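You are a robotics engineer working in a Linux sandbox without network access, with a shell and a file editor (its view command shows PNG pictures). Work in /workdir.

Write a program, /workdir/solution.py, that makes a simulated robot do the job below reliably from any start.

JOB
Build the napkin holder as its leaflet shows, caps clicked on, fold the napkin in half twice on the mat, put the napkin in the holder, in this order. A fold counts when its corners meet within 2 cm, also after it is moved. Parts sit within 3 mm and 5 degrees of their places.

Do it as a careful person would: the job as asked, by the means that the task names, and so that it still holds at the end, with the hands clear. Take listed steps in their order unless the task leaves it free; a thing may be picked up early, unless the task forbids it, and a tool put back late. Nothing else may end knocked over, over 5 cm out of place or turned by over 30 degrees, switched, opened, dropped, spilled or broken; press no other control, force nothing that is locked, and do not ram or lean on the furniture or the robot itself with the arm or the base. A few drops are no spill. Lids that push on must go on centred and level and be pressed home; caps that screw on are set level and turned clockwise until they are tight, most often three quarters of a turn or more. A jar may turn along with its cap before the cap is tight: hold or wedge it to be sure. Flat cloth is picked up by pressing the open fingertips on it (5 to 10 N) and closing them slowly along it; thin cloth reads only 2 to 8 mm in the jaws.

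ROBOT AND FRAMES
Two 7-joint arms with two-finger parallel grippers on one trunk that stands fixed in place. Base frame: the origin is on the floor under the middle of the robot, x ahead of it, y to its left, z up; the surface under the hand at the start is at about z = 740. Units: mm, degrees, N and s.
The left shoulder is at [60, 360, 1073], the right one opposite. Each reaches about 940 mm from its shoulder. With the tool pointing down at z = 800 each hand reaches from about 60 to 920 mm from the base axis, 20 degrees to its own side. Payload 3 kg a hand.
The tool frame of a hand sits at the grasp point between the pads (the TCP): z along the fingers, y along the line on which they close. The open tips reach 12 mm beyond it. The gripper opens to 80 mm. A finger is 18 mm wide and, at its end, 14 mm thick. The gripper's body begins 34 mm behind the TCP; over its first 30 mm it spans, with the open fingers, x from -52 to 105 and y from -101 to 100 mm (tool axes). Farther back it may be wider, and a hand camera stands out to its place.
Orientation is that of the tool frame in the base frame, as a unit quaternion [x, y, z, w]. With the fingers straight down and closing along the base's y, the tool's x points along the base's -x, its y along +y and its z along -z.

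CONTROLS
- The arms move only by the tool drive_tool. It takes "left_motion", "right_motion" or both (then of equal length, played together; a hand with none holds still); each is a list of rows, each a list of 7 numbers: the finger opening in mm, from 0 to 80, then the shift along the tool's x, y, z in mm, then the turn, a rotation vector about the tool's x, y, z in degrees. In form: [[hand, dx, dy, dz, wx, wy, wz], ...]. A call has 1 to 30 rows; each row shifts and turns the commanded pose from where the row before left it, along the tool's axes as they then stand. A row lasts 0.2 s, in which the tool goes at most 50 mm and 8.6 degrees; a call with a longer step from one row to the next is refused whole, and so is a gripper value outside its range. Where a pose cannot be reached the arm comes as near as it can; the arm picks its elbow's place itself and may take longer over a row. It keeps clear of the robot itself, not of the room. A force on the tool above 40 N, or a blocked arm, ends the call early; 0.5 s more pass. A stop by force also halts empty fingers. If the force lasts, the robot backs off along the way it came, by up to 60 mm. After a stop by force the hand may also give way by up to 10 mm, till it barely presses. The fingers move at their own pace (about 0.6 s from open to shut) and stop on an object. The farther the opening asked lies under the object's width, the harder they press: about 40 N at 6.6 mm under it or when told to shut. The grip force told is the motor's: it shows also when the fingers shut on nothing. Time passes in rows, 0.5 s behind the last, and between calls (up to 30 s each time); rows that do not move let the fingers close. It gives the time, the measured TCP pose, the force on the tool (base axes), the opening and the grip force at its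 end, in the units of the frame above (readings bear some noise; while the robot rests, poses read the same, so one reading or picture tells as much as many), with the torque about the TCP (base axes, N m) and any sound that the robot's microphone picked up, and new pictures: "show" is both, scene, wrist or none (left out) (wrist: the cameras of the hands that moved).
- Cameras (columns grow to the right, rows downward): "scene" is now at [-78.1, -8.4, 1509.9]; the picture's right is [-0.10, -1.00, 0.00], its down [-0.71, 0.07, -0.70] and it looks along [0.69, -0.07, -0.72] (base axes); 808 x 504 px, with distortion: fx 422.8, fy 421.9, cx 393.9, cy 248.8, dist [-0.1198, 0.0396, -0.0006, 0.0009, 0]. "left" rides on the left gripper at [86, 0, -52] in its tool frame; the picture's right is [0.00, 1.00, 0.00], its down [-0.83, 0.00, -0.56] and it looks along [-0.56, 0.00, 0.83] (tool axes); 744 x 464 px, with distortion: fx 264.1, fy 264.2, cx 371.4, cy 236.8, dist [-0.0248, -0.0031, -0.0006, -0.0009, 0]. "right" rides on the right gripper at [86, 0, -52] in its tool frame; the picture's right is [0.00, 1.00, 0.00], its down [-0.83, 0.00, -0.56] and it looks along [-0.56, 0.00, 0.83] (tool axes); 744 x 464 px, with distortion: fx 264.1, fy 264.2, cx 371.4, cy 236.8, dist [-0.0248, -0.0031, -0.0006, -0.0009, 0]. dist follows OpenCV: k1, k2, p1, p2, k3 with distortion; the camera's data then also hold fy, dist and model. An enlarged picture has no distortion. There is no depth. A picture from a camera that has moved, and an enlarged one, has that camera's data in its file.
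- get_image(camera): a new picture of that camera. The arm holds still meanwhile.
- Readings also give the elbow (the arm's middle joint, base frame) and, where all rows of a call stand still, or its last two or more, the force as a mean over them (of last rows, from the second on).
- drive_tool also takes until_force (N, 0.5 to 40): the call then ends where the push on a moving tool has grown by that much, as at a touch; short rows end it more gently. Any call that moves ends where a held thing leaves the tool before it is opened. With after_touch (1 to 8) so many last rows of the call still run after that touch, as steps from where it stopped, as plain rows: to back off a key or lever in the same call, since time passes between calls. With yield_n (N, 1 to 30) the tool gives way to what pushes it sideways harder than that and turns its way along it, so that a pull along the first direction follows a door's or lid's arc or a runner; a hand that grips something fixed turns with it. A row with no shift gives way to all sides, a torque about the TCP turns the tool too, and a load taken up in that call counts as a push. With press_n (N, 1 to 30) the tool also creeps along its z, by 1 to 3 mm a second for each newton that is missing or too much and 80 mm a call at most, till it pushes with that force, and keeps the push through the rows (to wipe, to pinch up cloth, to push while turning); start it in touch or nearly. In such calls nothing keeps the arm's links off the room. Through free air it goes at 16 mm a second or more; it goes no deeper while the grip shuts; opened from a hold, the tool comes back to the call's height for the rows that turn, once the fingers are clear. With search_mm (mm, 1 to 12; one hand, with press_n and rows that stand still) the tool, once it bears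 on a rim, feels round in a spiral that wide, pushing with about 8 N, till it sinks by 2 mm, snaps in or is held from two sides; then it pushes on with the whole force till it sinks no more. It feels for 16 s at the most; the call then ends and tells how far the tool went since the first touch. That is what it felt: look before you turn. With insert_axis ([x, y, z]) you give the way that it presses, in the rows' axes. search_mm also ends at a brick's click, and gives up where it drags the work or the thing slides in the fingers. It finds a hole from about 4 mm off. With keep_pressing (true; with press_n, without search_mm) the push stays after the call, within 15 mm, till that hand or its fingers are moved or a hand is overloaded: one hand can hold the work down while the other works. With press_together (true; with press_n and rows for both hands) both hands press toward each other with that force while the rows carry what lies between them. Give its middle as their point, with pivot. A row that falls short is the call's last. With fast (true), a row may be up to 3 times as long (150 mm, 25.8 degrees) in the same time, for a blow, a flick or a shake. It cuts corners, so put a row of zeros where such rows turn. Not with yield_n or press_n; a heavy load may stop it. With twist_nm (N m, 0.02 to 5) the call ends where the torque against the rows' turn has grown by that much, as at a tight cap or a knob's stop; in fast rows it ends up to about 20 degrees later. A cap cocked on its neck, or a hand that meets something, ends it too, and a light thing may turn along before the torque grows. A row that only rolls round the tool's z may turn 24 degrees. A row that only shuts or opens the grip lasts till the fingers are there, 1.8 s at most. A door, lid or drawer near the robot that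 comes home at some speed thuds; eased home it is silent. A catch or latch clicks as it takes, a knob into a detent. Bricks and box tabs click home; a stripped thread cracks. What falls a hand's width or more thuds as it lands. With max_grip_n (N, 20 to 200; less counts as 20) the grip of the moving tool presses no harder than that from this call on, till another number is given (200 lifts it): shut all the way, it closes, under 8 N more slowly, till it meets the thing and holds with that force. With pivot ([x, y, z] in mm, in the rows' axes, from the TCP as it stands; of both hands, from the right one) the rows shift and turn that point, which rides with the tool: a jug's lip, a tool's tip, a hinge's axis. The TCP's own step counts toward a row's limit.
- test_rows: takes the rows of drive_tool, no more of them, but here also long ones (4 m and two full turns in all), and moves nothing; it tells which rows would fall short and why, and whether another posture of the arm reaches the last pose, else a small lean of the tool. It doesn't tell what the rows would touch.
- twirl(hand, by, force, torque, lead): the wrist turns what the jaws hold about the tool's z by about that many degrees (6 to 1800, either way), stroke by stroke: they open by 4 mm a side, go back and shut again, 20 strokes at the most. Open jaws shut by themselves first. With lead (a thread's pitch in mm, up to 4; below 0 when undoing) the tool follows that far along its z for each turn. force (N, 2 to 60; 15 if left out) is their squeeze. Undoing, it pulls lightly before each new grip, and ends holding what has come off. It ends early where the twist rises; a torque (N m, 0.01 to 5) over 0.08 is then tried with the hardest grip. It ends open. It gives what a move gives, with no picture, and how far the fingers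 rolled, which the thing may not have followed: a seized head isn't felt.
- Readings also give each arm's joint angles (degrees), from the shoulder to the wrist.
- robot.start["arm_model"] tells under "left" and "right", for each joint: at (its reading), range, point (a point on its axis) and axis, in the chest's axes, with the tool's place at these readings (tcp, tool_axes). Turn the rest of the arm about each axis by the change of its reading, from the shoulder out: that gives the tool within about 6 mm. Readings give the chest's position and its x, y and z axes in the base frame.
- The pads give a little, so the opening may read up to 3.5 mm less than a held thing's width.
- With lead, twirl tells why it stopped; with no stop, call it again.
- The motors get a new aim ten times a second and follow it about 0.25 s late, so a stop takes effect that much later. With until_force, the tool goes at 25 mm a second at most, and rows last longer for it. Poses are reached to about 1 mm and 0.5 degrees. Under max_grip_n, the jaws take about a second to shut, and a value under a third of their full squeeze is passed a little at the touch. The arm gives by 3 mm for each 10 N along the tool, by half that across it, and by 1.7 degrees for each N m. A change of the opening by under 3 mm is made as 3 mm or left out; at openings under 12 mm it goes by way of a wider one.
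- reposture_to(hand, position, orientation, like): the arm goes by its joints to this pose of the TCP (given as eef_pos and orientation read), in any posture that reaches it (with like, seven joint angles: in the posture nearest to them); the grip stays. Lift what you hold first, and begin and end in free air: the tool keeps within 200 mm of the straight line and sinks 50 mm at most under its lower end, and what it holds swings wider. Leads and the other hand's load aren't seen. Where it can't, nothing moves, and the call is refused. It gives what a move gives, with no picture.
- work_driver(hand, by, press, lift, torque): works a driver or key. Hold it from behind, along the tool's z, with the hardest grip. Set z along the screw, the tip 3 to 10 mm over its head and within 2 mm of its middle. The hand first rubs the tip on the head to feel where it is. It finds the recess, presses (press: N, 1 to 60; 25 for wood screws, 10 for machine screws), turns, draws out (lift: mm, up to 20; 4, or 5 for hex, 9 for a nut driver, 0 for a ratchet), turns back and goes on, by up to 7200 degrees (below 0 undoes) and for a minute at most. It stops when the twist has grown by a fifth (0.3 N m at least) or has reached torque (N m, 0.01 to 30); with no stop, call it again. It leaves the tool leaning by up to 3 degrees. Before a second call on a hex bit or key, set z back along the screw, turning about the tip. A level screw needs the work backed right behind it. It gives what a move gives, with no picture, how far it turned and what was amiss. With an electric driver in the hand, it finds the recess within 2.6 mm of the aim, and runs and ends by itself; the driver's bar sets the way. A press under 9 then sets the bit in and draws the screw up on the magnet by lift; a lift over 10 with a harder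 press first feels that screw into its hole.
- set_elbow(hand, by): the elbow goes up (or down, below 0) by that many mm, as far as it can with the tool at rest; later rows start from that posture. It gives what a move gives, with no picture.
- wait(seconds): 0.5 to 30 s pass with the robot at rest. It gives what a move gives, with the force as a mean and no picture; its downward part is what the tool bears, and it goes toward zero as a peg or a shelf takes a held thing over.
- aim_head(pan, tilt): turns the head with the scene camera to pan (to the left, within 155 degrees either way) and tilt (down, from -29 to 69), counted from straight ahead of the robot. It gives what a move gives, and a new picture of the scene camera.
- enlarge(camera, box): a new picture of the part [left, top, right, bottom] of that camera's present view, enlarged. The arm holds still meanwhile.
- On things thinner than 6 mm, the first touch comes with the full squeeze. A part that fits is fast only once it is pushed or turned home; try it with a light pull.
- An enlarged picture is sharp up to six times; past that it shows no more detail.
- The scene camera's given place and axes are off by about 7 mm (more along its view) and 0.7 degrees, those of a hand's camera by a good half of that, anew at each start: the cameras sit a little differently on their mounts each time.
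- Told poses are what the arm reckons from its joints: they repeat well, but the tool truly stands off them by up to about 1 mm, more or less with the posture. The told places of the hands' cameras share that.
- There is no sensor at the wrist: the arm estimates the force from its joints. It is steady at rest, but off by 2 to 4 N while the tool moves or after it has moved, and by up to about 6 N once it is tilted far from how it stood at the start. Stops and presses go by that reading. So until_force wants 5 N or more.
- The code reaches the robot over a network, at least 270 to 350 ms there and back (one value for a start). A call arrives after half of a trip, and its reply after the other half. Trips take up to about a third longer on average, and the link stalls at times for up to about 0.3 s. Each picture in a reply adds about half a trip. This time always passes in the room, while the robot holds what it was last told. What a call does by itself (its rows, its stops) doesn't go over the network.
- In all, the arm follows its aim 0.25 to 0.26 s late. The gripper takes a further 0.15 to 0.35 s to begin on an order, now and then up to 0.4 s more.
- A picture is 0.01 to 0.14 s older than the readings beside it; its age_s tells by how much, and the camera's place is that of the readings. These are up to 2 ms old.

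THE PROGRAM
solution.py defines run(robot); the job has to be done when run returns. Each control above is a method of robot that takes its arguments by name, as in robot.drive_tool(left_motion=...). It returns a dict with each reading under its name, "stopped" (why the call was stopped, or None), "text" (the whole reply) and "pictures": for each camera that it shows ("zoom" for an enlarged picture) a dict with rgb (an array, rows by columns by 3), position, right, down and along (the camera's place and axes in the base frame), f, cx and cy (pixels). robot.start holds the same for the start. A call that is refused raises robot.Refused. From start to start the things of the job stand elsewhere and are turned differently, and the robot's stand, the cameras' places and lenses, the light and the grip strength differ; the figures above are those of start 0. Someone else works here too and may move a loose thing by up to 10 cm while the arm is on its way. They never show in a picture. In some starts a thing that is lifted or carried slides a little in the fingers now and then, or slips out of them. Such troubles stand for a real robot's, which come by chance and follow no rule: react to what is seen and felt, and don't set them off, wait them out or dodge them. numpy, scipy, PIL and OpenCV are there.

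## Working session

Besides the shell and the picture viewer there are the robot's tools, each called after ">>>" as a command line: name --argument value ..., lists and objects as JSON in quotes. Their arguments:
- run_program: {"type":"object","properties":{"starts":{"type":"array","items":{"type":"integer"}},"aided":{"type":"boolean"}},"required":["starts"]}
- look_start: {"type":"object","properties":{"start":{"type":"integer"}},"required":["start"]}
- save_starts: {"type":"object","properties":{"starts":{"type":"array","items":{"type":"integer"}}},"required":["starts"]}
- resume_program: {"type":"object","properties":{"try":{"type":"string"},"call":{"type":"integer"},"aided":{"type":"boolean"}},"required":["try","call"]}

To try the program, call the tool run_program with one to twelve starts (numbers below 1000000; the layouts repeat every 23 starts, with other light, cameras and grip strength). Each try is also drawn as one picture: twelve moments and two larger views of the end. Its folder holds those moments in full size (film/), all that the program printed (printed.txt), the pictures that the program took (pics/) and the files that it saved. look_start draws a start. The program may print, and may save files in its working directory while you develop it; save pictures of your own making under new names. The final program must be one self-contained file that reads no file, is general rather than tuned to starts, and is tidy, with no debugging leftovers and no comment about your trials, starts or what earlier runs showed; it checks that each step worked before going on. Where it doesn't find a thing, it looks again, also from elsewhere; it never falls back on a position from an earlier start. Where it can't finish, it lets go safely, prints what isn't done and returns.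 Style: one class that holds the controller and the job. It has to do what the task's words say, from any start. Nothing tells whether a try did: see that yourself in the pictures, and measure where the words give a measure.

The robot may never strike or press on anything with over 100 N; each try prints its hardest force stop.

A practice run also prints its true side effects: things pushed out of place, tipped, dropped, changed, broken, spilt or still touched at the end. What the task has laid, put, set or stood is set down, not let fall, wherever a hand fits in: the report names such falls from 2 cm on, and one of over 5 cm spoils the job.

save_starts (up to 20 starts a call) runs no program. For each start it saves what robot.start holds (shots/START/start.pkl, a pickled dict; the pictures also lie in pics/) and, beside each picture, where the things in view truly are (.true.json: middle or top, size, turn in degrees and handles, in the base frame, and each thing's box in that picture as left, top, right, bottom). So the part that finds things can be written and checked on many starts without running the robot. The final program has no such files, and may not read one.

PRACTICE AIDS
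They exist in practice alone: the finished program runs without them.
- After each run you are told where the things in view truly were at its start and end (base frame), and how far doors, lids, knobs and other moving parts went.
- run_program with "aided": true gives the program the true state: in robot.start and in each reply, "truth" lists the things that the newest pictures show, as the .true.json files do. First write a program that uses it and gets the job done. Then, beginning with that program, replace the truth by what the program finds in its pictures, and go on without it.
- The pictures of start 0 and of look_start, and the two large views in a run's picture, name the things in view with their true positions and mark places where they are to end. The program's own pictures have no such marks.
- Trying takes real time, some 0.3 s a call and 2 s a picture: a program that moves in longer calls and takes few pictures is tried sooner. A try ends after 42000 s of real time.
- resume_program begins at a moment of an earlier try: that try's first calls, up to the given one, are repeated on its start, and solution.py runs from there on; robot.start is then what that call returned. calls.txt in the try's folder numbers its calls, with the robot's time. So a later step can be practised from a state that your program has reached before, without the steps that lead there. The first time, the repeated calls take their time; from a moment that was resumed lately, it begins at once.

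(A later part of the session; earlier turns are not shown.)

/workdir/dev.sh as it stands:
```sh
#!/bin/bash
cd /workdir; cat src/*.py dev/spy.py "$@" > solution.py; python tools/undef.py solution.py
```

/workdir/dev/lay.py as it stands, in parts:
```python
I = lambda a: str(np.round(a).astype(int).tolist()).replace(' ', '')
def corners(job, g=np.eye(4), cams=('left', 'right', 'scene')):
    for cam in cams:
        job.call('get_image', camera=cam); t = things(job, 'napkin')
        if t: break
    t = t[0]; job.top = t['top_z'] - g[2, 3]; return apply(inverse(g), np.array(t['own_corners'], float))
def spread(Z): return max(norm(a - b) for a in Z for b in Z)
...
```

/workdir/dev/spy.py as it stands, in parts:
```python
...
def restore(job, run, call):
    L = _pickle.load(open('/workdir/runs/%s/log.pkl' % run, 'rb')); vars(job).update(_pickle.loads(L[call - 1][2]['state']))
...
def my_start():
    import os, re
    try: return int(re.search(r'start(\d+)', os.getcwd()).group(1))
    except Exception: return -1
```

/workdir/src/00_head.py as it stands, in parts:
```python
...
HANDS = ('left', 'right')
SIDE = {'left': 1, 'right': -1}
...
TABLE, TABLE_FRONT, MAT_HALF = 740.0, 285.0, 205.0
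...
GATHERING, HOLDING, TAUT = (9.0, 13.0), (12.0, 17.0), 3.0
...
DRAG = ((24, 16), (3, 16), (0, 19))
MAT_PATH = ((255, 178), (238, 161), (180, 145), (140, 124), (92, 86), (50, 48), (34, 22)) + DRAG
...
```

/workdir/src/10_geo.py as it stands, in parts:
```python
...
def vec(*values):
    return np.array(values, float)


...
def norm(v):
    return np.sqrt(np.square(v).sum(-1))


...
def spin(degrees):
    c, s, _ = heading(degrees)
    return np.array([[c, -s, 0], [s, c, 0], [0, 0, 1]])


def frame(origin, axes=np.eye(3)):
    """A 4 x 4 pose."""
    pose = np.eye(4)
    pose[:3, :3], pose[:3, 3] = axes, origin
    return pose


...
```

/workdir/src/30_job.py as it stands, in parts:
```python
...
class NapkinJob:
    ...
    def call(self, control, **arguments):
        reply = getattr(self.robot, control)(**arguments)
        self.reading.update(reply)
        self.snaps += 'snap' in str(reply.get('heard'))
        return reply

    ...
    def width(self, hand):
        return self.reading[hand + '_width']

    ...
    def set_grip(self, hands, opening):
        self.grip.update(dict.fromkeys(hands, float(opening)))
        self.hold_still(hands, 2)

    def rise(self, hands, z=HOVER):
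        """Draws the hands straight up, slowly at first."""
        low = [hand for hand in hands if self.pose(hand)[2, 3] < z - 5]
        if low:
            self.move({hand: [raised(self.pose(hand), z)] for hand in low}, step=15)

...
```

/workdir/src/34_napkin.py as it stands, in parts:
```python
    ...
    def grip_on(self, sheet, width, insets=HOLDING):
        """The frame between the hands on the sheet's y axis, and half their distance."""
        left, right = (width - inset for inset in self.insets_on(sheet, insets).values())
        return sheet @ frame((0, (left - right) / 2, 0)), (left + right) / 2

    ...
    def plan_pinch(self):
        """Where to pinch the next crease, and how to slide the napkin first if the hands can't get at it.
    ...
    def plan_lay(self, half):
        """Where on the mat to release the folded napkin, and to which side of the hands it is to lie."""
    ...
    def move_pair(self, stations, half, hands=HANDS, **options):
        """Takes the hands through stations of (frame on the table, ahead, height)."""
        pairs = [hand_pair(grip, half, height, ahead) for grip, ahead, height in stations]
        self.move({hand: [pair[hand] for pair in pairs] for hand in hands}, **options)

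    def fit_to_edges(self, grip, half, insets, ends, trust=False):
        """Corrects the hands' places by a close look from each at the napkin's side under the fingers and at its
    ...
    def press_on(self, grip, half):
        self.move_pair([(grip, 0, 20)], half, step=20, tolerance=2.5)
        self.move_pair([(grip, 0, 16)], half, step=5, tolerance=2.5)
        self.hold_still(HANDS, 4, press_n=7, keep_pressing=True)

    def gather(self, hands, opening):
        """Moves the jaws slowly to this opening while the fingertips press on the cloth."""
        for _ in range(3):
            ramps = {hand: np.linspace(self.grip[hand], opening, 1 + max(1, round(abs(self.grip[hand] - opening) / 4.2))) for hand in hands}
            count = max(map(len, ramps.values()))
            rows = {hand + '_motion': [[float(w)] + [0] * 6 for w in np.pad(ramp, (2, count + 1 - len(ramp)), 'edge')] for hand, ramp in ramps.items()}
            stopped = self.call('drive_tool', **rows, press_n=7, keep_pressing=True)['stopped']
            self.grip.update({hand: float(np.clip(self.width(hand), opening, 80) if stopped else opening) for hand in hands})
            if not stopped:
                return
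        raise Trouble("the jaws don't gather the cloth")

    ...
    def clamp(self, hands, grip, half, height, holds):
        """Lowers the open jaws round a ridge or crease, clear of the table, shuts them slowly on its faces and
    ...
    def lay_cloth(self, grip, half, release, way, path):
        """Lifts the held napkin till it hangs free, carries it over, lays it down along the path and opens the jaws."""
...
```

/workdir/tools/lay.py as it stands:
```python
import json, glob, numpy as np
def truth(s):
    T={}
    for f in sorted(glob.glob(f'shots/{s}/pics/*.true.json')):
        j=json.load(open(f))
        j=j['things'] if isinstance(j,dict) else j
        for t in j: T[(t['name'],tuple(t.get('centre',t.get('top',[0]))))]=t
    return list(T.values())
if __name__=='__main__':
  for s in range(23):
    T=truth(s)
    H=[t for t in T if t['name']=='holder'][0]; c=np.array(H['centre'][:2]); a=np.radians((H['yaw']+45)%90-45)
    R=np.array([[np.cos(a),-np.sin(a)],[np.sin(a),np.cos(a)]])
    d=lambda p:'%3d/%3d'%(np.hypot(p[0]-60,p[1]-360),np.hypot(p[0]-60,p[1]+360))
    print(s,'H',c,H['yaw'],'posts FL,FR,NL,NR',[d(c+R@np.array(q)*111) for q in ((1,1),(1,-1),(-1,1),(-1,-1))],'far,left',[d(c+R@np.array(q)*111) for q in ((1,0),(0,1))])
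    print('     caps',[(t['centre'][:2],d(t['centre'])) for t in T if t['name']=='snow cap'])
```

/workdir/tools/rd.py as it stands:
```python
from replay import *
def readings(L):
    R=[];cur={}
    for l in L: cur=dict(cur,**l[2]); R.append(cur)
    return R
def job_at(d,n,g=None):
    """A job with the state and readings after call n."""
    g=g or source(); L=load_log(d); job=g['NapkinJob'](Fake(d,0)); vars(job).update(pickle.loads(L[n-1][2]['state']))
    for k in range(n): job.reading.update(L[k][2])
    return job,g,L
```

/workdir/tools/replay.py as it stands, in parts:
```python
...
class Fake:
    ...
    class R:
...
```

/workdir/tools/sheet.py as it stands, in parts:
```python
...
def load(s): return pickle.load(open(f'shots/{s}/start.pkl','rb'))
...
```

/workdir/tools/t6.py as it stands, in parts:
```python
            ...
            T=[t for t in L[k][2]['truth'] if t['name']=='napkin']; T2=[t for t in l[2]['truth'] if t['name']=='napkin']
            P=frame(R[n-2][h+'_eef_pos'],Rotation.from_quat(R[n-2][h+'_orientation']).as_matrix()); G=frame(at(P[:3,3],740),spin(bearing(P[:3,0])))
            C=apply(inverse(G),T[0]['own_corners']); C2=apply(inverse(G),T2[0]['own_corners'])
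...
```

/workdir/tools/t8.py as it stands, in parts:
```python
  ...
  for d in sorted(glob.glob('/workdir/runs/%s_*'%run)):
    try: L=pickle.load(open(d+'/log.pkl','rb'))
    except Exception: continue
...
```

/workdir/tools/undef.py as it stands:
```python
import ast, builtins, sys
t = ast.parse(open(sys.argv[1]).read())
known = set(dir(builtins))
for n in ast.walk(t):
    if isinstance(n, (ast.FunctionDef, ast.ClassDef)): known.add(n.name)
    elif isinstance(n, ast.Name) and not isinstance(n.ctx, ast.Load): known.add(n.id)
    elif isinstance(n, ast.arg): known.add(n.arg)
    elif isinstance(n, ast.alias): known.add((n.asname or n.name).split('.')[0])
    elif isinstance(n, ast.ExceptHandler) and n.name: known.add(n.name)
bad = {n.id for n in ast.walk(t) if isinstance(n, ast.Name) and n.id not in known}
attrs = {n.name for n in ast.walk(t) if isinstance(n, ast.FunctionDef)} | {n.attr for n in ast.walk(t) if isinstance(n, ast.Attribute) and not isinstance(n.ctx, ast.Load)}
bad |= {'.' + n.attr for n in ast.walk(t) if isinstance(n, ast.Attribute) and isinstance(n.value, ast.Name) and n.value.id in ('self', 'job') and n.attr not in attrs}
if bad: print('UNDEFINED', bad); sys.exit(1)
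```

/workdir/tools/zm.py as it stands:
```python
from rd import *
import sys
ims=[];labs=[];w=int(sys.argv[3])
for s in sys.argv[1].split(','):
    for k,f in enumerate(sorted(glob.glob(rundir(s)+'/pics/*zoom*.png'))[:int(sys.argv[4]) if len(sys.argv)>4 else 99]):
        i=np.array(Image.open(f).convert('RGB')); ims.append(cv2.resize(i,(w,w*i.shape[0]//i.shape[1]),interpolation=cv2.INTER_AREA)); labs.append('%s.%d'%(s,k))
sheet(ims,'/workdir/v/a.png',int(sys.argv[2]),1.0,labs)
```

>>> resume_program --try "runs/227_start344" --call 80 --aided true

```text
start 344: the program ran to its end; ended at 286 s after 45 calls; force stops 0; side effects: none; picture: runs/231_start344/film.png
truly, at the start (base frame, mm): holder middle [552.0, 15.0, 768.0], turned -90.0 degrees; snowflake panel middle [624.0, -185.0, 764.0], turned 7.0 degrees; lettered panel middle [628.0, -221.0, 764.0], turned 7.0 degrees; snowflake panel middle [633.0, -256.0, 764.0], turned 7.0 degrees; lettered panel middle [637.0, -292.0, 764.0], turned 7.0 degrees; snow cap middle [754.0, 8.0, 750.0], turned -136.0 degrees; snow cap middle [736.0, -58.0, 750.0], turned 61.0 degrees; snow cap middle [788.0, -140.0, 750.0], turned -112.0 degrees; snow cap middle [807.0, -231.0, 750.0], turned 27.0 degrees; napkin middle [719.0, 405.0, 741.0], its own corners [[491.0, 471.0, 741.0], [652.0, 180.0, 741.0], [943.0, 346.0, 741.0], [791.0, 624.0, 741.0]], 98% lying open; mat top [710.0, 360.0, 740.0], turned 90.0 degrees; holder top [552.0, 15.0, 748.0], turned 90.0 degrees; panel rest middle [630.0, -238.0, 748.0], turned -83.0 degrees; long snowflake arm middle [585.0, -372.0, 746.0], turned -3.0 degrees; long snowflake arm middle [585.0, -438.0, 746.0], turned 1.0 degrees; long snowflake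 arm middle [735.0, -372.0, 746.0], turned 3.0 degrees
truly, at the end (base frame, mm): holder middle [552.0, 15.0, 768.0], turned -90.0 degrees; snowflake panel middle [624.0, -185.0, 764.0], turned 7.0 degrees; lettered panel middle [628.0, -221.0, 764.0], turned 7.0 degrees; snowflake panel middle [633.0, -256.0, 764.0], turned 7.0 degrees; lettered panel middle [637.0, -292.0, 764.0], turned 7.0 degrees; snow cap middle [754.0, 8.0, 750.0], turned -136.0 degrees; snow cap middle [736.0, -58.0, 750.0], turned 61.0 degrees; snow cap middle [788.0, -140.0, 750.0], turned -112.0 degrees; snow cap middle [807.0, -231.0, 750.0], turned 27.0 degrees; napkin middle [613.0, 282.0, 743.0], its own corners [[723.0, 318.0, 743.0], [713.0, 318.0, 741.0], [719.0, 319.0, 742.0], [719.0, 316.0, 742.0]], 26% lying open; mat top [710.0, 360.0, 740.0], turned 90.0 degrees; holder top [552.0, 15.0, 748.0], turned 90.0 degrees
closed True 3.7,7 open True 4.8,13 3.7,7 re True 3.4,15 e10 [2,-7,-2,-1] 18.0
calls 45 time 286
```

>>> resume_program --try "runs/227_start334" --call 73 --aided true

```text
start 334: the program ran to its end; ended at 269 s after 45 calls; force stops 0; side effects: none; picture: runs/232_start334/film.png
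truly, at the start (base frame, mm): holder middle [615.0, -285.0, 768.0], turned 86.0 degrees; snowflake panel middle [530.0, -481.0, 764.0], turned -18.0 degrees; lettered panel middle [519.0, -516.0, 764.0], turned -18.0 degrees; snowflake panel middle [509.0, -550.0, 764.0], turned -18.0 degrees; lettered panel middle [498.0, -584.0, 764.0], turned -18.0 degrees; snow cap middle [782.0, -181.0, 750.0], turned -86.0 degrees; snow cap middle [780.0, -228.0, 750.0], turned -61.0 degrees; snow cap middle [799.0, -310.0, 750.0], turned -96.0 degrees; snow cap middle [798.0, -431.0, 750.0], turned 54.0 degrees; napkin middle [750.0, 99.0, 741.0], its own corners [[564.0, 245.0, 741.0], [601.0, -86.0, 741.0], [935.0, -42.0, 741.0], [899.0, 275.0, 741.0]], 98% lying open; mat top [710.0, 60.0, 740.0], turned 90.0 degrees; holder top [615.0, -285.0, 748.0], turned -94.0 degrees; panel rest middle [514.0, -533.0, 748.0], turned -108.0 degrees; long snowflake arm middle [585.0, -672.0, 746.0], turned -3.0 degrees
truly, at the end (base frame, mm): holder middle [615.0, -285.0, 768.0], turned 86.0 degrees; snowflake panel middle [530.0, -481.0, 764.0], turned -18.0 degrees; lettered panel middle [519.0, -516.0, 764.0], turned -18.0 degrees; snowflake panel middle [509.0, -550.0, 764.0], turned -18.0 degrees; lettered panel middle [498.0, -584.0, 764.0], turned -18.0 degrees; snow cap middle [782.0, -181.0, 750.0], turned -86.0 degrees; snow cap middle [780.0, -228.0, 750.0], turned -61.0 degrees; snow cap middle [799.0, -310.0, 750.0], turned -96.0 degrees; snow cap middle [798.0, -431.0, 750.0], turned 54.0 degrees; napkin middle [598.0, 22.0, 743.0], its own corners [[690.0, 94.0, 743.0], [671.0, 101.0, 741.0], [681.0, 95.0, 742.0], [685.0, 93.0, 742.0]], 26% lying open; mat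 top [710.0, 60.0, 740.0], turned 90.0 degrees; holder top [615.0, -285.0, 748.0], turned -94.0 degrees
closed True 3.6,8 open True 3.0,5 3.6,8 re True 3.6,10 e20 [2,-16,-6,-2] 19.0
calls 45 time 268
```

>>> resume_program --try "runs/227_start342" --call 78 --aided true

```text
start 342: the program ran to its end; ended at 289 s after 45 calls; force stops 0; side effects: none; picture: runs/233_start342/film.png
truly, at the start (base frame, mm): holder middle [583.0, -13.0, 768.0], turned -89.0 degrees; snowflake panel middle [632.0, -189.0, 764.0], turned -1.0 degrees; lettered panel middle [632.0, -225.0, 764.0], turned -1.0 degrees; snowflake panel middle [631.0, -261.0, 764.0], turned -1.0 degrees; lettered panel middle [631.0, -297.0, 764.0], turned -1.0 degrees; snow cap middle [798.0, -160.0, 750.0], turned -34.0 degrees; snow cap middle [748.0, 88.0, 750.0], turned -34.0 degrees; snow cap middle [804.0, -2.0, 750.0], turned -66.0 degrees; snow cap middle [756.0, -130.0, 750.0], turned -89.0 degrees; napkin middle [740.0, 377.0, 741.0], its own corners [[532.0, 490.0, 741.0], [624.0, 170.0, 741.0], [946.0, 269.0, 741.0], [857.0, 575.0, 741.0]], 98% lying open; mat top [710.0, 360.0, 740.0], turned 90.0 degrees; holder top [583.0, -13.0, 748.0], turned 91.0 degrees; panel rest middle [632.0, -243.0, 748.0], turned -91.0 degrees; long snowflake arm middle [585.0, -372.0, 746.0], turned -3.0 degrees; long snowflake arm middle [585.0, -438.0, 746.0], turned 1.0 degrees; long snowflake arm middle [735.0, -372.0, 746.0], turned 3.0 degrees
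truly, at the end (base frame, mm): holder middle [583.0, -13.0, 768.0], turned -89.0 degrees; snowflake panel middle [632.0, -189.0, 764.0], turned -1.0 degrees; lettered panel middle [632.0, -225.0, 764.0], turned -1.0 degrees; snowflake panel middle [631.0, -261.0, 764.0], turned -1.0 degrees; lettered panel middle [631.0, -297.0, 764.0], turned -1.0 degrees; snow cap middle [798.0, -160.0, 750.0], turned -34.0 degrees; snow cap middle [748.0, 88.0, 750.0], turned -34.0 degrees; snow cap middle [804.0, -2.0, 750.0], turned -66.0 degrees; snow cap middle [756.0, -130.0, 750.0], turned -89.0 degrees; napkin middle [621.0, 263.0, 742.0], its own corners [[730.0, 300.0, 743.0], [725.0, 302.0, 741.0], [726.0, 302.0, 742.0], [726.0, 301.0, 742.0]], 26% lying open; mat top [710.0, 360.0, 740.0], turned 90.0 degrees; holder top [583.0, -13.0, 748.0], turned 91.0 degrees
closed True 4.0,8 open True 5.0,16 3.8,8 re True 4.2,9 e5 [1,-5,-4,-3] 14.0
calls 45 time 289
```

```bash
cd /workdir/tools && python3 zm.py 344,334,342 5 300
```

```text
(no output)
```

View /workdir/v/a.png

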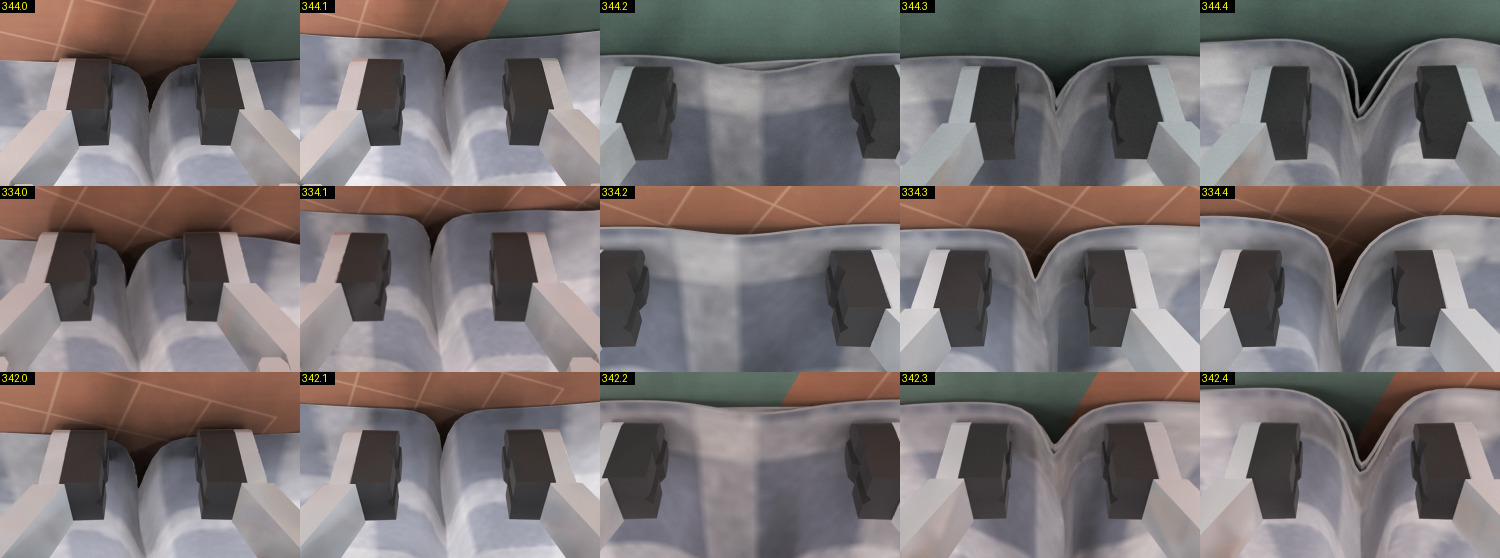

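```bash
cd /workdir && cp dev/r7.py dev/r7_keep.py && cat > dev/r8.py <<'E'
def main(job):
    zoom = lambda h: job.call('enlarge', camera=h, box=[282, 275, 462, 410])
    W = lambda: '/'.join('%.1f,%d' % (job.width(h), job.reading[h + '_finger_force']) for h in HANDS)
    restore(job, '227_start340', 26); job.grip = dict.fromkeys(HANDS, 50.0)
    (sheet, length, width), _ = job.plan_pinch()
    for ins in (17, 17, 8, 17):
        insets = (ins, ins); job.set_grip(HANDS, 50)
        grip, half = job.fit_to_edges(*job.grip_on(sheet, width, insets), insets, (-length, length), trust=True)
        job.press_on(grip, half); zoom('right'); job.gather(HANDS, 26); zoom('right'); job.gather(HANDS, 0); zoom('right'); print(ins, W())
        if min(map(job.width, HANDS)) > 1: break
        job.gather(HANDS, 50)
    release, way = job.plan_lay(half); job.lay_cloth(grip, half, release, way, MAT_PATH); job.rise(HANDS, 870); Z = corners(job, release); print(I(Z))
E
./dev.sh dev/lay.py dev/r8.py
```

```text
(no output)
```

>>> resume_program --try "runs/227_start340" --call 26 --aided true

```text
start 340: the program ran to its end; ended at 166 s after 49 calls; force stops 0; side effects: none; picture: runs/234_start340/film.png
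truly, at the start (base frame, mm): holder middle [610.0, -100.0, 768.0], turned -88.0 degrees; snowflake panel middle [564.0, -292.0, 764.0], turned 3.0 degrees; lettered panel middle [566.0, -328.0, 764.0], turned 3.0 degrees; snowflake panel middle [568.0, -364.0, 764.0], turned 3.0 degrees; lettered panel middle [570.0, -400.0, 764.0], turned 3.0 degrees; snow cap middle [768.0, -99.0, 750.0], turned -75.0 degrees; snow cap middle [806.0, -148.0, 750.0], turned -164.0 degrees; snow cap middle [722.0, -349.0, 750.0], turned -90.0 degrees; snow cap middle [786.0, -252.0, 750.0], turned -52.0 degrees; napkin middle [680.0, 281.0, 741.0], its own corners [[533.0, 466.0, 741.0], [493.0, 135.0, 741.0], [828.0, 101.0, 741.0], [865.0, 418.0, 741.0]], 98% lying open; mat top [710.0, 260.0, 740.0], turned 90.0 degrees; holder top [610.0, -100.0, 748.0], turned 92.0 degrees; panel rest middle [567.0, -346.0, 748.0], turned -87.0 degrees; long snowflake arm middle [585.0, -472.0, 746.0], turned -3.0 degrees; long snowflake arm middle [735.0, -472.0, 746.0], turned 3.0 degrees; napkin holder leaflet middle [944.0, -165.0, 873.0], turned -90.0 degrees
truly, at the end (base frame, mm): holder middle [610.0, -100.0, 768.0], turned -88.0 degrees; snowflake panel middle [564.0, -292.0, 764.0], turned 3.0 degrees; lettered panel middle [566.0, -328.0, 764.0], turned 3.0 degrees; snowflake panel middle [568.0, -364.0, 764.0], turned 3.0 degrees; lettered panel middle [570.0, -400.0, 764.0], turned 3.0 degrees; snow cap middle [768.0, -99.0, 750.0], turned -75.0 degrees; snow cap middle [806.0, -148.0, 750.0], turned -164.0 degrees; snow cap middle [786.0, -252.0, 750.0], turned -52.0 degrees; napkin middle [652.0, 263.0, 741.0], its own corners [[634.0, 451.0, 742.0], [519.0, 132.0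, 742.0], [524.0, 131.0, 741.0], [636.0, 442.0, 741.0]], 51% lying open; mat top [710.0, 260.0, 740.0], turned 90.0 degrees; holder top [610.0, -100.0, 748.0], turned 92.0 degrees; napkin holder leaflet middle [944.0, -165.0, 873.0], turned -90.0 degrees; penguin ornament pack middle [750.0, 760.0, 778.0], turned -87.0 degrees; snowflake ornament pack middle [650.0, 760.0, 778.0], turned -84.0 degrees; star ornament pack middle [550.0, 760.0, 778.0], turned -90.0 degrees
17 2.3,13/0.0,22
17 2.0,28/0.0,22
8 2.3,11/2.3,9
[[-153,168,2],[-152,-171,2],[-147,-170,1],[-148,160,1]]
calls 49 time 166
```

```bash
cd /workdir/tools && python3 zm.py 340 3 330
```

```text
(no output)
```

View /workdir/v/a.png

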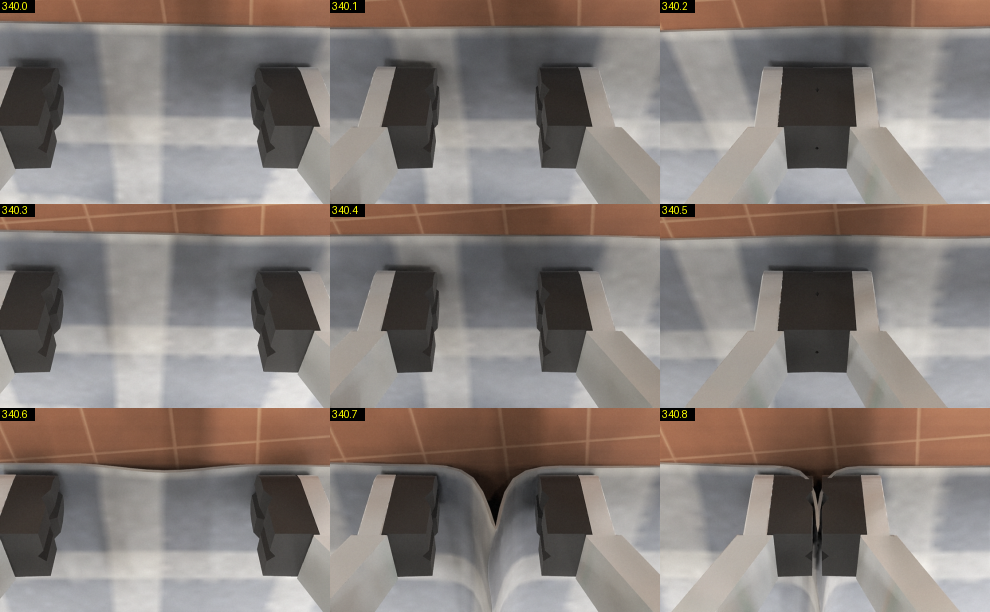

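```bash
cd /workdir && cat > dev/r9.py <<'E'
def main(job):
    zoom = lambda h: job.call('enlarge', camera=h, box=[282, 255, 462, 410])
    restore(job, '227_start340', 208); job.grip = dict.fromkeys(HANDS, 2.0)
    l, r = vec(586.4, 286.3, TABLE), vec(537.2, 148.5, TABLE); release = frame((l + r) / 2, spin(-20)); half = norm(l - r) / 2
    def say(t): Z = corners(job, release); print(t, I(Z[:, 0] - 150), job.top, I(job.reading['left_contact_force']), end='; '); zoom('left')
    say('a')
    job.move_pair([(release, a, h) for a, h in DRAG], half, step=6); say('b')
    job.set_grip(HANDS, 12); say('c')
    for k in (1, 2, 3): job.move_pair([(release, 0, 19 + 8 * k)], half, step=5, opening=12 + 6 * k); say('d')
E
./dev.sh dev/lay.py dev/r9.py
```

```text
(no output)
```

>>> resume_program --try "runs/227_start340" --call 208 --aided true

```text
start 340: the program ran to its end; ended at 534 s after 17 calls; force stops 0; side effects: plaid napkin is still touched; picture: runs/235_start340/film.png
truly, at the start (base frame, mm): holder middle [610.0, -100.0, 768.0], turned -88.0 degrees; snowflake panel middle [564.0, -292.0, 764.0], turned 3.0 degrees; lettered panel middle [566.0, -328.0, 764.0], turned 3.0 degrees; snowflake panel middle [568.0, -364.0, 764.0], turned 3.0 degrees; lettered panel middle [570.0, -400.0, 764.0], turned 3.0 degrees; snow cap middle [768.0, -99.0, 750.0], turned -75.0 degrees; snow cap middle [806.0, -148.0, 750.0], turned -164.0 degrees; snow cap middle [722.0, -349.0, 750.0], turned -90.0 degrees; snow cap middle [786.0, -252.0, 750.0], turned -52.0 degrees; napkin middle [680.0, 281.0, 741.0], its own corners [[533.0, 466.0, 741.0], [493.0, 135.0, 741.0], [828.0, 101.0, 741.0], [865.0, 418.0, 741.0]], 98% lying open;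 mat top [710.0, 260.0, 740.0], turned 90.0 degrees; holder top [610.0, -100.0, 748.0], turned 92.0 degrees; panel rest middle [567.0, -346.0, 748.0], turned -87.0 degrees; long snowflake arm middle [585.0, -472.0, 746.0], turned -3.0 degrees; long snowflake arm middle [735.0, -472.0, 746.0], turned 3.0 degrees; napkin holder leaflet middle [944.0, -165.0, 873.0], turned -90.0 degrees
truly, at the end (base frame, mm): holder middle [610.0, -100.0, 768.0], turned -88.0 degrees; snowflake panel middle [564.0, -292.0, 764.0], turned 3.0 degrees; lettered panel middle [566.0, -328.0, 764.0], turned 3.0 degrees; snowflake panel middle [568.0, -364.0, 764.0], turned 3.0 degrees; lettered panel middle [570.0, -400.0, 764.0], turned 3.0 degrees; snow cap middle [786.0, -252.0, 750.0], turned -52.0 degrees; napkin middle [623.0, 203.0, 743.0], its own corners [[720.0, 263.0, 743.0], [714.0, 265.0, 741.0], [718.0, 260.0, 741.0], [715.0, 262.0, 742.0]], 25% lying open; mat top [710.0, 260.0, 740.0], turned 90.0 degrees; holder top [610.0, -100.0, 748.0], turned 92.0 degrees
a [15,7,13,12] 36.0 [0,-1,2]; b [-18,-23,-17,-21] 33.0 [2,0,1]; c [-17,-23,-18,-21] 33.0 [2,0,1]; d [-17,-23,-18,-21] 36.0 [0,-1,0]; d [-17,-23,-18,-21] 34.0 [1,0,0]; d [-17,-23,-18,-21] 32.0 [1,0,0]; calls 17 time 532
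```

```bash
cd /workdir/tools && python3 zm.py 340 3 360
```

```text
(no output)
```

View /workdir/v/a.png

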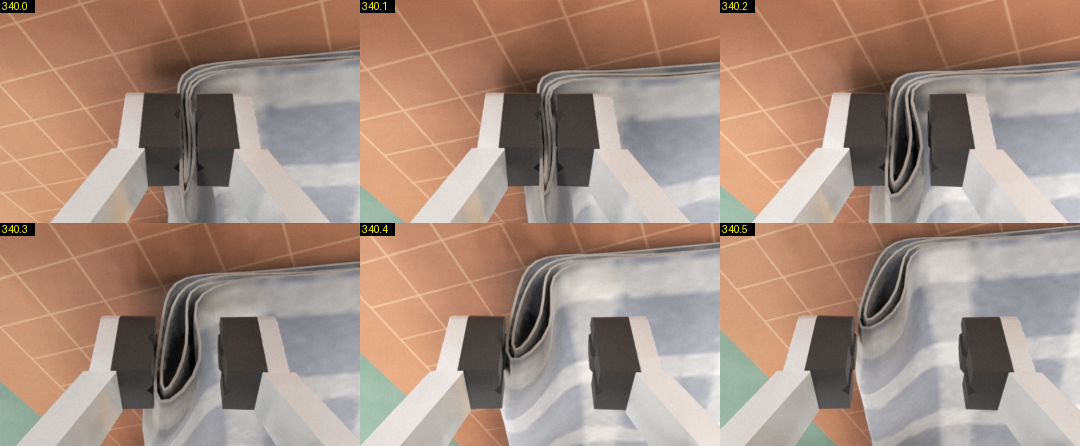

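```bash
cd /workdir && sed -n '/^#181 /,/^#204 /p' runs/227_start340/spy.txt | cut -c1-150
```

```text
#181 press_on>move_pair  l [550.1, 264.6, 760.1] w50.3 F[0, 0, 2] r [601.5, 127.1, 759.4] w50.3 F[0, -1, 0]
#182 press_on>move_pair  l [548.7, 265.7, 755.7] w50.3 F[2, -1, 2] r [601.6, 128.4, 756.3] w50.3 F[1, 0, 0]
#183 pinch_two_layers>press_on press_n=7 keep_pressing=True l [549.3, 266.0, 754.4] w50.3 F[0, 1, 8] r [602.0, 128.5, 753.9] w50.3 F[2, 0, 6]
#184 gather2>gather press_n=7 keep_pressing=True r [602.0, 128.3, 753.9] w24.2 F[1, -2, 5]
#185 pinch_two_layers>gather2 camera=right box=[282, 285, 462, 410]
#186 gather2>gather press_n=7 keep_pressing=True r [601.2, 128.6, 753.9] w14.0 F[0, 1, 5]
#187 pinch_two_layers>move_pair  r [600.7, 126.5, 759.9] w14.8 F[0, 0, 1]
#188 pinch_two_layers>move_pair  r [602.5, 127.8, 764.9] w14.8 F[-1, -1, 0]
#189 pinch_two_layers>set_grip  r [602.2, 127.9, 764.7] w30.0 F[-1, -1, 0]
#190 clamp>move_pair  r [599.9, 130.8, 762.1] w30.0 F[1, 0, 0]
#191 clamp>move_pair  r [600.2, 131.6, 758.1] w30.0 F[0, 1, 2]
#192 pinch_two_layers>clamp  r [599.8, 131.6, 758.6] w3.9 F[-1, 1, -1]
#193 clamp>move_pair  r [599.7, 131.2, 775.4] w3.9 F[0, 0, -1]
#194 pinch_two_layers>move_pair  r [598.6, 137.0, 805.2] w3.9 F[-1, 3, -2]
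#195 gather2>gather press_n=7 keep_pressing=True l [549.9, 265.1, 754.3] w25.4 F[0, -2, 7]
#196 pinch_two_layers>gather2 camera=left box=[282, 285, 462, 410]
#197 gather2>gather press_n=7 keep_pressing=True l [549.9, 265.5, 754.4] w14.8 F[1, -2, 9]
#198 pinch_two_layers>move_pair  r [601.7, 131.9, 769.1] w3.9 F[1, -1, 6]
#199 pinch_two_layers>move_pair  l [549.2, 265.4, 761.7] w14.0 F[1, -1, 0]
#200 pinch_two_layers>set_grip  l [549.0, 265.4, 762.0] w30.0 F[1, -1, 0]
#201 clamp>move_pair  l [550.8, 262.3, 763.1] w30.0 F[0, 1, 2]
#202 clamp>move_pair  l [550.9, 263.3, 758.2] w30.0 F[2, 1, 3]
#203 pinch_two_layers>clamp  l [551.5, 263.0, 757.7] w4.3 F[1, -2, 3]
#204 clamp>move_pair  l [550.7, 262.7, 776.4] w4.7 F[0, -1, 1]
```

```bash
cd /workdir/tools && python3 - <<'E'
from rd import *
for d in sorted(glob.glob('/workdir/runs/22[4-7]_*')+glob.glob('/workdir/runs/23[1-3]_*')):
    L=pickle.load(open(d+'/log.pkl','rb')); R=readings(L); out=[]
    for n,(name,k,r,st) in enumerate(L):
        for h in ('left','right'):
            o='left' if h=='right' else 'right'
            if name=='drive_tool' and h+'_motion' in k and o+'_motion' not in k and n and 800<R[n-1].get(h+'_eef_pos',[0,0,0])[2]<810 and r[h+'_eef_pos'][2]<775:
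                out.append('#%d z%.1f dF%.0f'%(n+1,r[h+'_eef_pos'][2],r[h+'_contact_force'][2]-R[n-1][h+'_contact_force'][2]))
    print(d.split('/')[-1].replace('_start','/'),*out)
E
```

```text
224/325 #22 z768.4 dF4
225/329 #23 z768.3 dF6
226/326 #23 z768.3 dF6
227/333 #98 z767.7 dF4
227/334 #94 z768.8 dF6 #138 z767.2 dF5 #181 z766.6 dF4
227/335 #97 z768.0 dF8
227/336 #97 z767.8 dF6
227/337 #112 z767.9 dF3
227/338 #97 z770.3 dF8
227/339 #96 z766.8 dF5
227/340 #198 z769.1 dF6
227/341 #95 z768.4 dF4
227/342 #197 z768.8 dF7
227/343 #98 z767.6 dF5
227/344 #200 z765.9 dF4 #242 z766.8 dF4 #297 z768.2 dF5 #341 z767.2 dF6 #385 z767.0 dF4 #429 z766.5 dF2
231/344 #23 z768.7 dF5
232/334 #23 z768.5 dF4
233/342 #23 z766.1 dF6
```

```bash
cd /workdir && cat > dev/r7.py <<'E'
RUN, CALL = {326: ('216_start326', 88), 325: ('216_start325', 81), 329: ('216_start329', 73), 344: ('227_start344', 80), 334: ('227_start334', 73), 342: ('227_start342', 78), 340: ('227_start340', 177)}[my_start()]
GATHERING = (12.0, 3.0)
def main(job):
    restore(job, RUN, CALL); job.grip = dict.fromkeys(HANDS, 50.0)
    (sheet, length, width), _ = job.plan_pinch()
    grip, half = job.fit_to_edges(*job.grip_on(sheet, width, GATHERING), GATHERING, (-length, length), trust=True)
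    cl, op = sorted(HANDS, key=lambda hand: SIDE[hand] * grip[:3, 1] @ job.open_side)
    G, H = job.grip_on(grip, half, np.subtract(HOLDING, GATHERING))
    def zoom(h): job.call('enlarge', camera=h, box=[282, 275, 462, 410])
    W = lambda h: '%.1f,%d' % (job.width(h), job.reading[h + '_finger_force'])
    job.press_on(grip, half); job.gather([cl], 26); job.gather([cl], 16)
    job.move_pair([(grip, 0, 24)], half, [cl], step=8); job.set_grip([cl], 30)
    print('closed', job.clamp([cl], G, H, 18, job.holds_cloth), W(cl), end=' '); zoom(cl); zoom(op)
    job.gather([op], 26); zoom(op); job.gather([op], 16)
    job.move_pair([(G, 0, 21)], H, [cl], step=6)
    job.move_pair([(grip, 0, 24)], half, [op], step=8); job.set_grip([op], 30); zoom(op)
    print('open', job.clamp([op], G, H, 18, job.holds_cloth), W(op), W(cl), end=' '); zoom(op)
    job.set_grip([cl], 30); print('re', job.clamp([cl], G, H, 18, job.holds_cloth), W(cl), end=' '); zoom(cl)
    release, way = job.plan_lay(H); job.lay_cloth(G, H, release, way, MAT_PATH); job.rise(HANDS, 870); Z = corners(job, release); print('e%d' % spread(Z), I(Z[:, 0] * way - 150), job.top)
E
./dev.sh dev/lay.py dev/r7.py
```

```text
(no output)
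```

>>> resume_program --try "runs/227_start344" --call 80 --aided true

```text
start 344: the program ran to its end; ended at 288 s after 44 calls; force stops 0; side effects: none; picture: runs/236_start344/film.png
truly, at the start (base frame, mm): holder middle [552.0, 15.0, 768.0], turned -90.0 degrees; snowflake panel middle [624.0, -185.0, 764.0], turned 7.0 degrees; lettered panel middle [628.0, -221.0, 764.0], turned 7.0 degrees; snowflake panel middle [633.0, -256.0, 764.0], turned 7.0 degrees; lettered panel middle [637.0, -292.0, 764.0], turned 7.0 degrees; snow cap middle [754.0, 8.0, 750.0], turned -136.0 degrees; snow cap middle [736.0, -58.0, 750.0], turned 61.0 degrees; snow cap middle [788.0, -140.0, 750.0], turned -112.0 degrees; snow cap middle [807.0, -231.0, 750.0], turned 27.0 degrees; napkin middle [719.0, 405.0, 741.0], its own corners [[491.0, 471.0, 741.0], [652.0, 180.0, 741.0], [943.0, 346.0, 741.0], [791.0, 624.0, 741.0]], 98% lying open; mat top [710.0, 360.0, 740.0], turned 90.0 degrees; holder top [552.0, 15.0, 748.0], turned 90.0 degrees; panel rest middle [630.0, -238.0, 748.0], turned -83.0 degrees; long snowflake arm middle [585.0, -372.0, 746.0], turned -3.0 degrees; long snowflake arm middle [585.0, -438.0, 746.0], turned 1.0 degrees; long snowflake arm middle [735.0, -372.0, 746.0], turned 3.0 degrees
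truly, at the end (base frame, mm): holder middle [552.0, 15.0, 768.0], turned -90.0 degrees; snowflake panel middle [624.0, -185.0, 764.0], turned 7.0 degrees; lettered panel middle [628.0, -221.0, 764.0], turned 7.0 degrees; snowflake panel middle [633.0, -256.0, 764.0], turned 7.0 degrees; lettered panel middle [637.0, -292.0, 764.0], turned 7.0 degrees; snow cap middle [754.0, 8.0, 750.0], turned -136.0 degrees; snow cap middle [736.0, -58.0, 750.0], turned 61.0 degrees; snow cap middle [788.0, -140.0, 750.0], turned -112.0 degrees; snow cap middle [807.0, -231.0, 750.0], turned 27.0 degrees; napkin middle [622.0, 286.0, 742.0], its own corners [[728.0, 332.0, 743.0], [718.0, 337.0, 741.0], [724.0, 331.0, 741.0], [724.0, 331.0, 742.0]], 26% lying open; mat top [710.0, 360.0, 740.0], turned 90.0 degrees; holder top [552.0, 15.0, 748.0], turned 90.0 degrees
closed True 3.8,5 open True 4.8,14 3.8,5 re True 3.2,15 e11 [2,-9,-1,-1] 16.0
calls 44 time 287
```

>>> resume_program --try "runs/227_start334" --call 73 --aided true

```text
start 334: the program ran to its end; ended at 262 s after 45 calls; force stops 0; side effects: none; picture: runs/237_start334/film.png
truly, at the start (base frame, mm): holder middle [615.0, -285.0, 768.0], turned 86.0 degrees; snowflake panel middle [530.0, -481.0, 764.0], turned -18.0 degrees; lettered panel middle [519.0, -516.0, 764.0], turned -18.0 degrees; snowflake panel middle [509.0, -550.0, 764.0], turned -18.0 degrees; lettered panel middle [498.0, -584.0, 764.0], turned -18.0 degrees; snow cap middle [782.0, -181.0, 750.0], turned -86.0 degrees; snow cap middle [780.0, -228.0, 750.0], turned -61.0 degrees; snow cap middle [799.0, -310.0, 750.0], turned -96.0 degrees; snow cap middle [798.0, -431.0, 750.0], turned 54.0 degrees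; napkin middle [750.0, 99.0, 741.0], its own corners [[564.0, 245.0, 741.0], [601.0, -86.0, 741.0], [935.0, -42.0, 741.0], [899.0, 275.0, 741.0]], 98% lying open; mat top [710.0, 60.0, 740.0], turned 90.0 degrees; holder top [615.0, -285.0, 748.0], turned -94.0 degrees; panel rest middle [514.0, -533.0, 748.0], turned -108.0 degrees; long snowflake arm middle [585.0, -672.0, 746.0], turned -3.0 degrees
truly, at the end (base frame, mm): holder middle [615.0, -285.0, 768.0], turned 86.0 degrees; snowflake panel middle [530.0, -481.0, 764.0], turned -18.0 degrees; lettered panel middle [519.0, -516.0, 764.0], turned -18.0 degrees; snowflake panel middle [509.0, -550.0, 764.0], turned -18.0 degrees; lettered panel middle [498.0, -584.0, 764.0], turned -18.0 degrees; snow cap middle [782.0, -181.0, 750.0], turned -86.0 degrees; snow cap middle [780.0, -228.0, 750.0], turned -61.0 degrees; snow cap middle [799.0, -310.0, 750.0], turned -96.0 degrees; snow cap middle [798.0, -431.0, 750.0], turned 54.0 degrees; napkin middle [603.0, 21.0, 743.0], its own corners [[689.0, 100.0, 742.0], [654.0, 115.0, 741.0], [681.0, 99.0, 741.0], [681.0, 100.0, 742.0]], 27% lying open; mat top [710.0, 60.0, 740.0], turned 90.0 degrees; holder top [615.0, -285.0, 748.0], turned -94.0 degrees
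closed True 2.4,36 open True 3.3,6 2.4,37 re True 3.6,10 e38 [2,-34,-6,-6] 23.0
calls 45 time 262
```

>>> resume_program --try "runs/216_start325" --call 81 --aided true

```text
start 325: the program ran to its end; ended at 285 s after 45 calls; force stops 0; side effects: none; picture: runs/238_start325/film.png
truly, at the start (base frame, mm): holder middle [586.0, 24.0, 768.0], turned -92.0 degrees; snowflake panel middle [652.0, -188.0, 764.0], turned -30.0 degrees; lettered panel middle [634.0, -219.0, 764.0], turned -30.0 degrees; snowflake panel middle [616.0, -250.0, 764.0], turned -30.0 degrees; lettered panel middle [598.0, -282.0, 764.0], turned -30.0 degrees; snow cap middle [815.0, 125.0, 750.0], turned 83.0 degrees; snow cap middle [769.0, 58.0, 750.0], turned -125.0 degrees; snow cap middle [773.0, -55.0, 750.0], turned 3.0 degrees; snow cap middle [790.0, -113.0, 750.0], turned 80.0 degrees; napkin middle [710.0, 361.0, 741.0], its own corners [[525.0, 508.0, 741.0], [560.0, 177.0, 741.0], [894.0, 219.0, 741.0], [859.0, 536.0, 741.0]], 98% lying open; mat top [710.0, 360.0, 740.0], turned 90.0 degrees; holder top [586.0, 24.0, 748.0], turned 88.0 degrees; panel rest middle [625.0, -235.0, 748.0], turned -120.0 degrees; long snowflake arm middle [585.0, -372.0, 746.0], turned -3.0 degrees; long snowflake arm middle [585.0, -438.0, 746.0], turned 1.0 degrees; long snowflake arm middle [735.0, -372.0, 746.0], turned 3.0 degrees
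truly, at the end (base frame, mm): holder middle [586.0, 24.0, 768.0], turned -92.0 degrees; snowflake panel middle [652.0, -188.0, 764.0], turned -30.0 degrees; lettered panel middle [634.0, -219.0, 764.0], turned -30.0 degrees; snowflake panel middle [616.0, -250.0, 764.0], turned -30.0 degrees; lettered panel middle [598.0, -282.0, 764.0], turned -30.0 degrees; snow cap middle [815.0, 125.0, 750.0], turned 83.0 degrees; snow cap middle [769.0, 58.0, 750.0], turned -125.0 degrees; snow cap middle [773.0, -55.0, 750.0], turned 3.0 degrees; snow cap middle [790.0, -113.0, 750.0], turned 80.0 degrees; napkin middle [594.0, 279.0, 742.0], its own corners [[695.0, 333.0, 743.0], [690.0, 336.0, 741.0], [693.0, 334.0, 741.0], [692.0, 329.0, 742.0]], 26% lying open; mat top [710.0, 360.0, 740.0], turned 90.0 degrees; holder top [586.0, 24.0, 748.0], turned 88.0 degrees
closed True 4.0,9 open True 4.1,9 3.8,9 re True 4.0,9 e7 [2,-4,-1,-1] 13.0
calls 45 time 284
```

>>> resume_program --try "runs/216_start326" --call 88 --aided true

```text
start 326: the program ran to its end; ended at 296 s after 44 calls; force stops 0; side effects: none; picture: runs/239_start326/film.png
truly, at the start (base frame, mm): holder middle [528.0, -69.0, 768.0], turned -97.0 degrees; snowflake panel middle [598.0, -237.0, 764.0], turned -1.0 degrees; lettered panel middle [597.0, -273.0, 764.0], turned -1.0 degrees; snowflake panel middle [597.0, -309.0, 764.0], turned -1.0 degrees; lettered panel middle [596.0, -345.0, 764.0], turned -1.0 degrees; snow cap middle [792.0, 12.0, 750.0], turned 35.0 degrees; snow cap middle [771.0, -329.0, 750.0], turned -46.0 degrees; snow cap middle [730.0, 7.0, 750.0], turned 44.0 degrees; snow cap middle [717.0, -163.0, 750.0], turned -54.0 degrees;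 napkin middle [737.0, 259.0, 741.0], its own corners [[557.0, 412.0, 741.0], [582.0, 80.0, 741.0], [917.0, 112.0, 741.0], [892.0, 430.0, 741.0]], 97% lying open; mat top [710.0, 260.0, 740.0], turned 90.0 degrees; holder top [528.0, -69.0, 748.0], turned 83.0 degrees; panel rest middle [597.0, -291.0, 748.0], turned -91.0 degrees; long snowflake arm middle [585.0, -472.0, 746.0], turned -3.0 degrees; long snowflake arm middle [585.0, -538.0, 746.0], turned 1.0 degrees; long snowflake arm middle [735.0, -472.0, 746.0], turned 3.0 degrees
truly, at the end (base frame, mm): holder middle [528.0, -69.0, 768.0], turned -97.0 degrees; snowflake panel middle [598.0, -237.0, 764.0], turned -1.0 degrees; lettered panel middle [597.0, -273.0, 764.0], turned -1.0 degrees; snowflake panel middle [597.0, -309.0, 764.0], turned -1.0 degrees; lettered panel middle [596.0, -345.0, 764.0], turned -1.0 degrees; snow cap middle [792.0, 12.0, 750.0], turned 35.0 degrees; snow cap middle [771.0, -329.0, 750.0], turned -46.0 degrees; snow cap middle [730.0, 7.0, 750.0], turned 44.0 degrees; snow cap middle [717.0, -163.0, 750.0], turned -54.0 degrees; napkin middle [637.0, 196.0, 742.0], its own corners [[741.0, 245.0, 743.0], [734.0, 246.0, 741.0], [738.0, 241.0, 741.0], [738.0, 244.0, 742.0]], 26% lying open; mat top [710.0, 260.0, 740.0], turned 90.0 degrees; holder top [528.0, -69.0, 748.0], turned 83.0 degrees
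closed True 3.8,5 open True 4.5,7 3.8,5 re True 4.2,5 e7 [2,-5,0,-1] 17.0
calls 44 time 295
```

```bash
cd /workdir/tools && python3 zm.py 344,334,325,326 6 260
```

```text
(no output)
```

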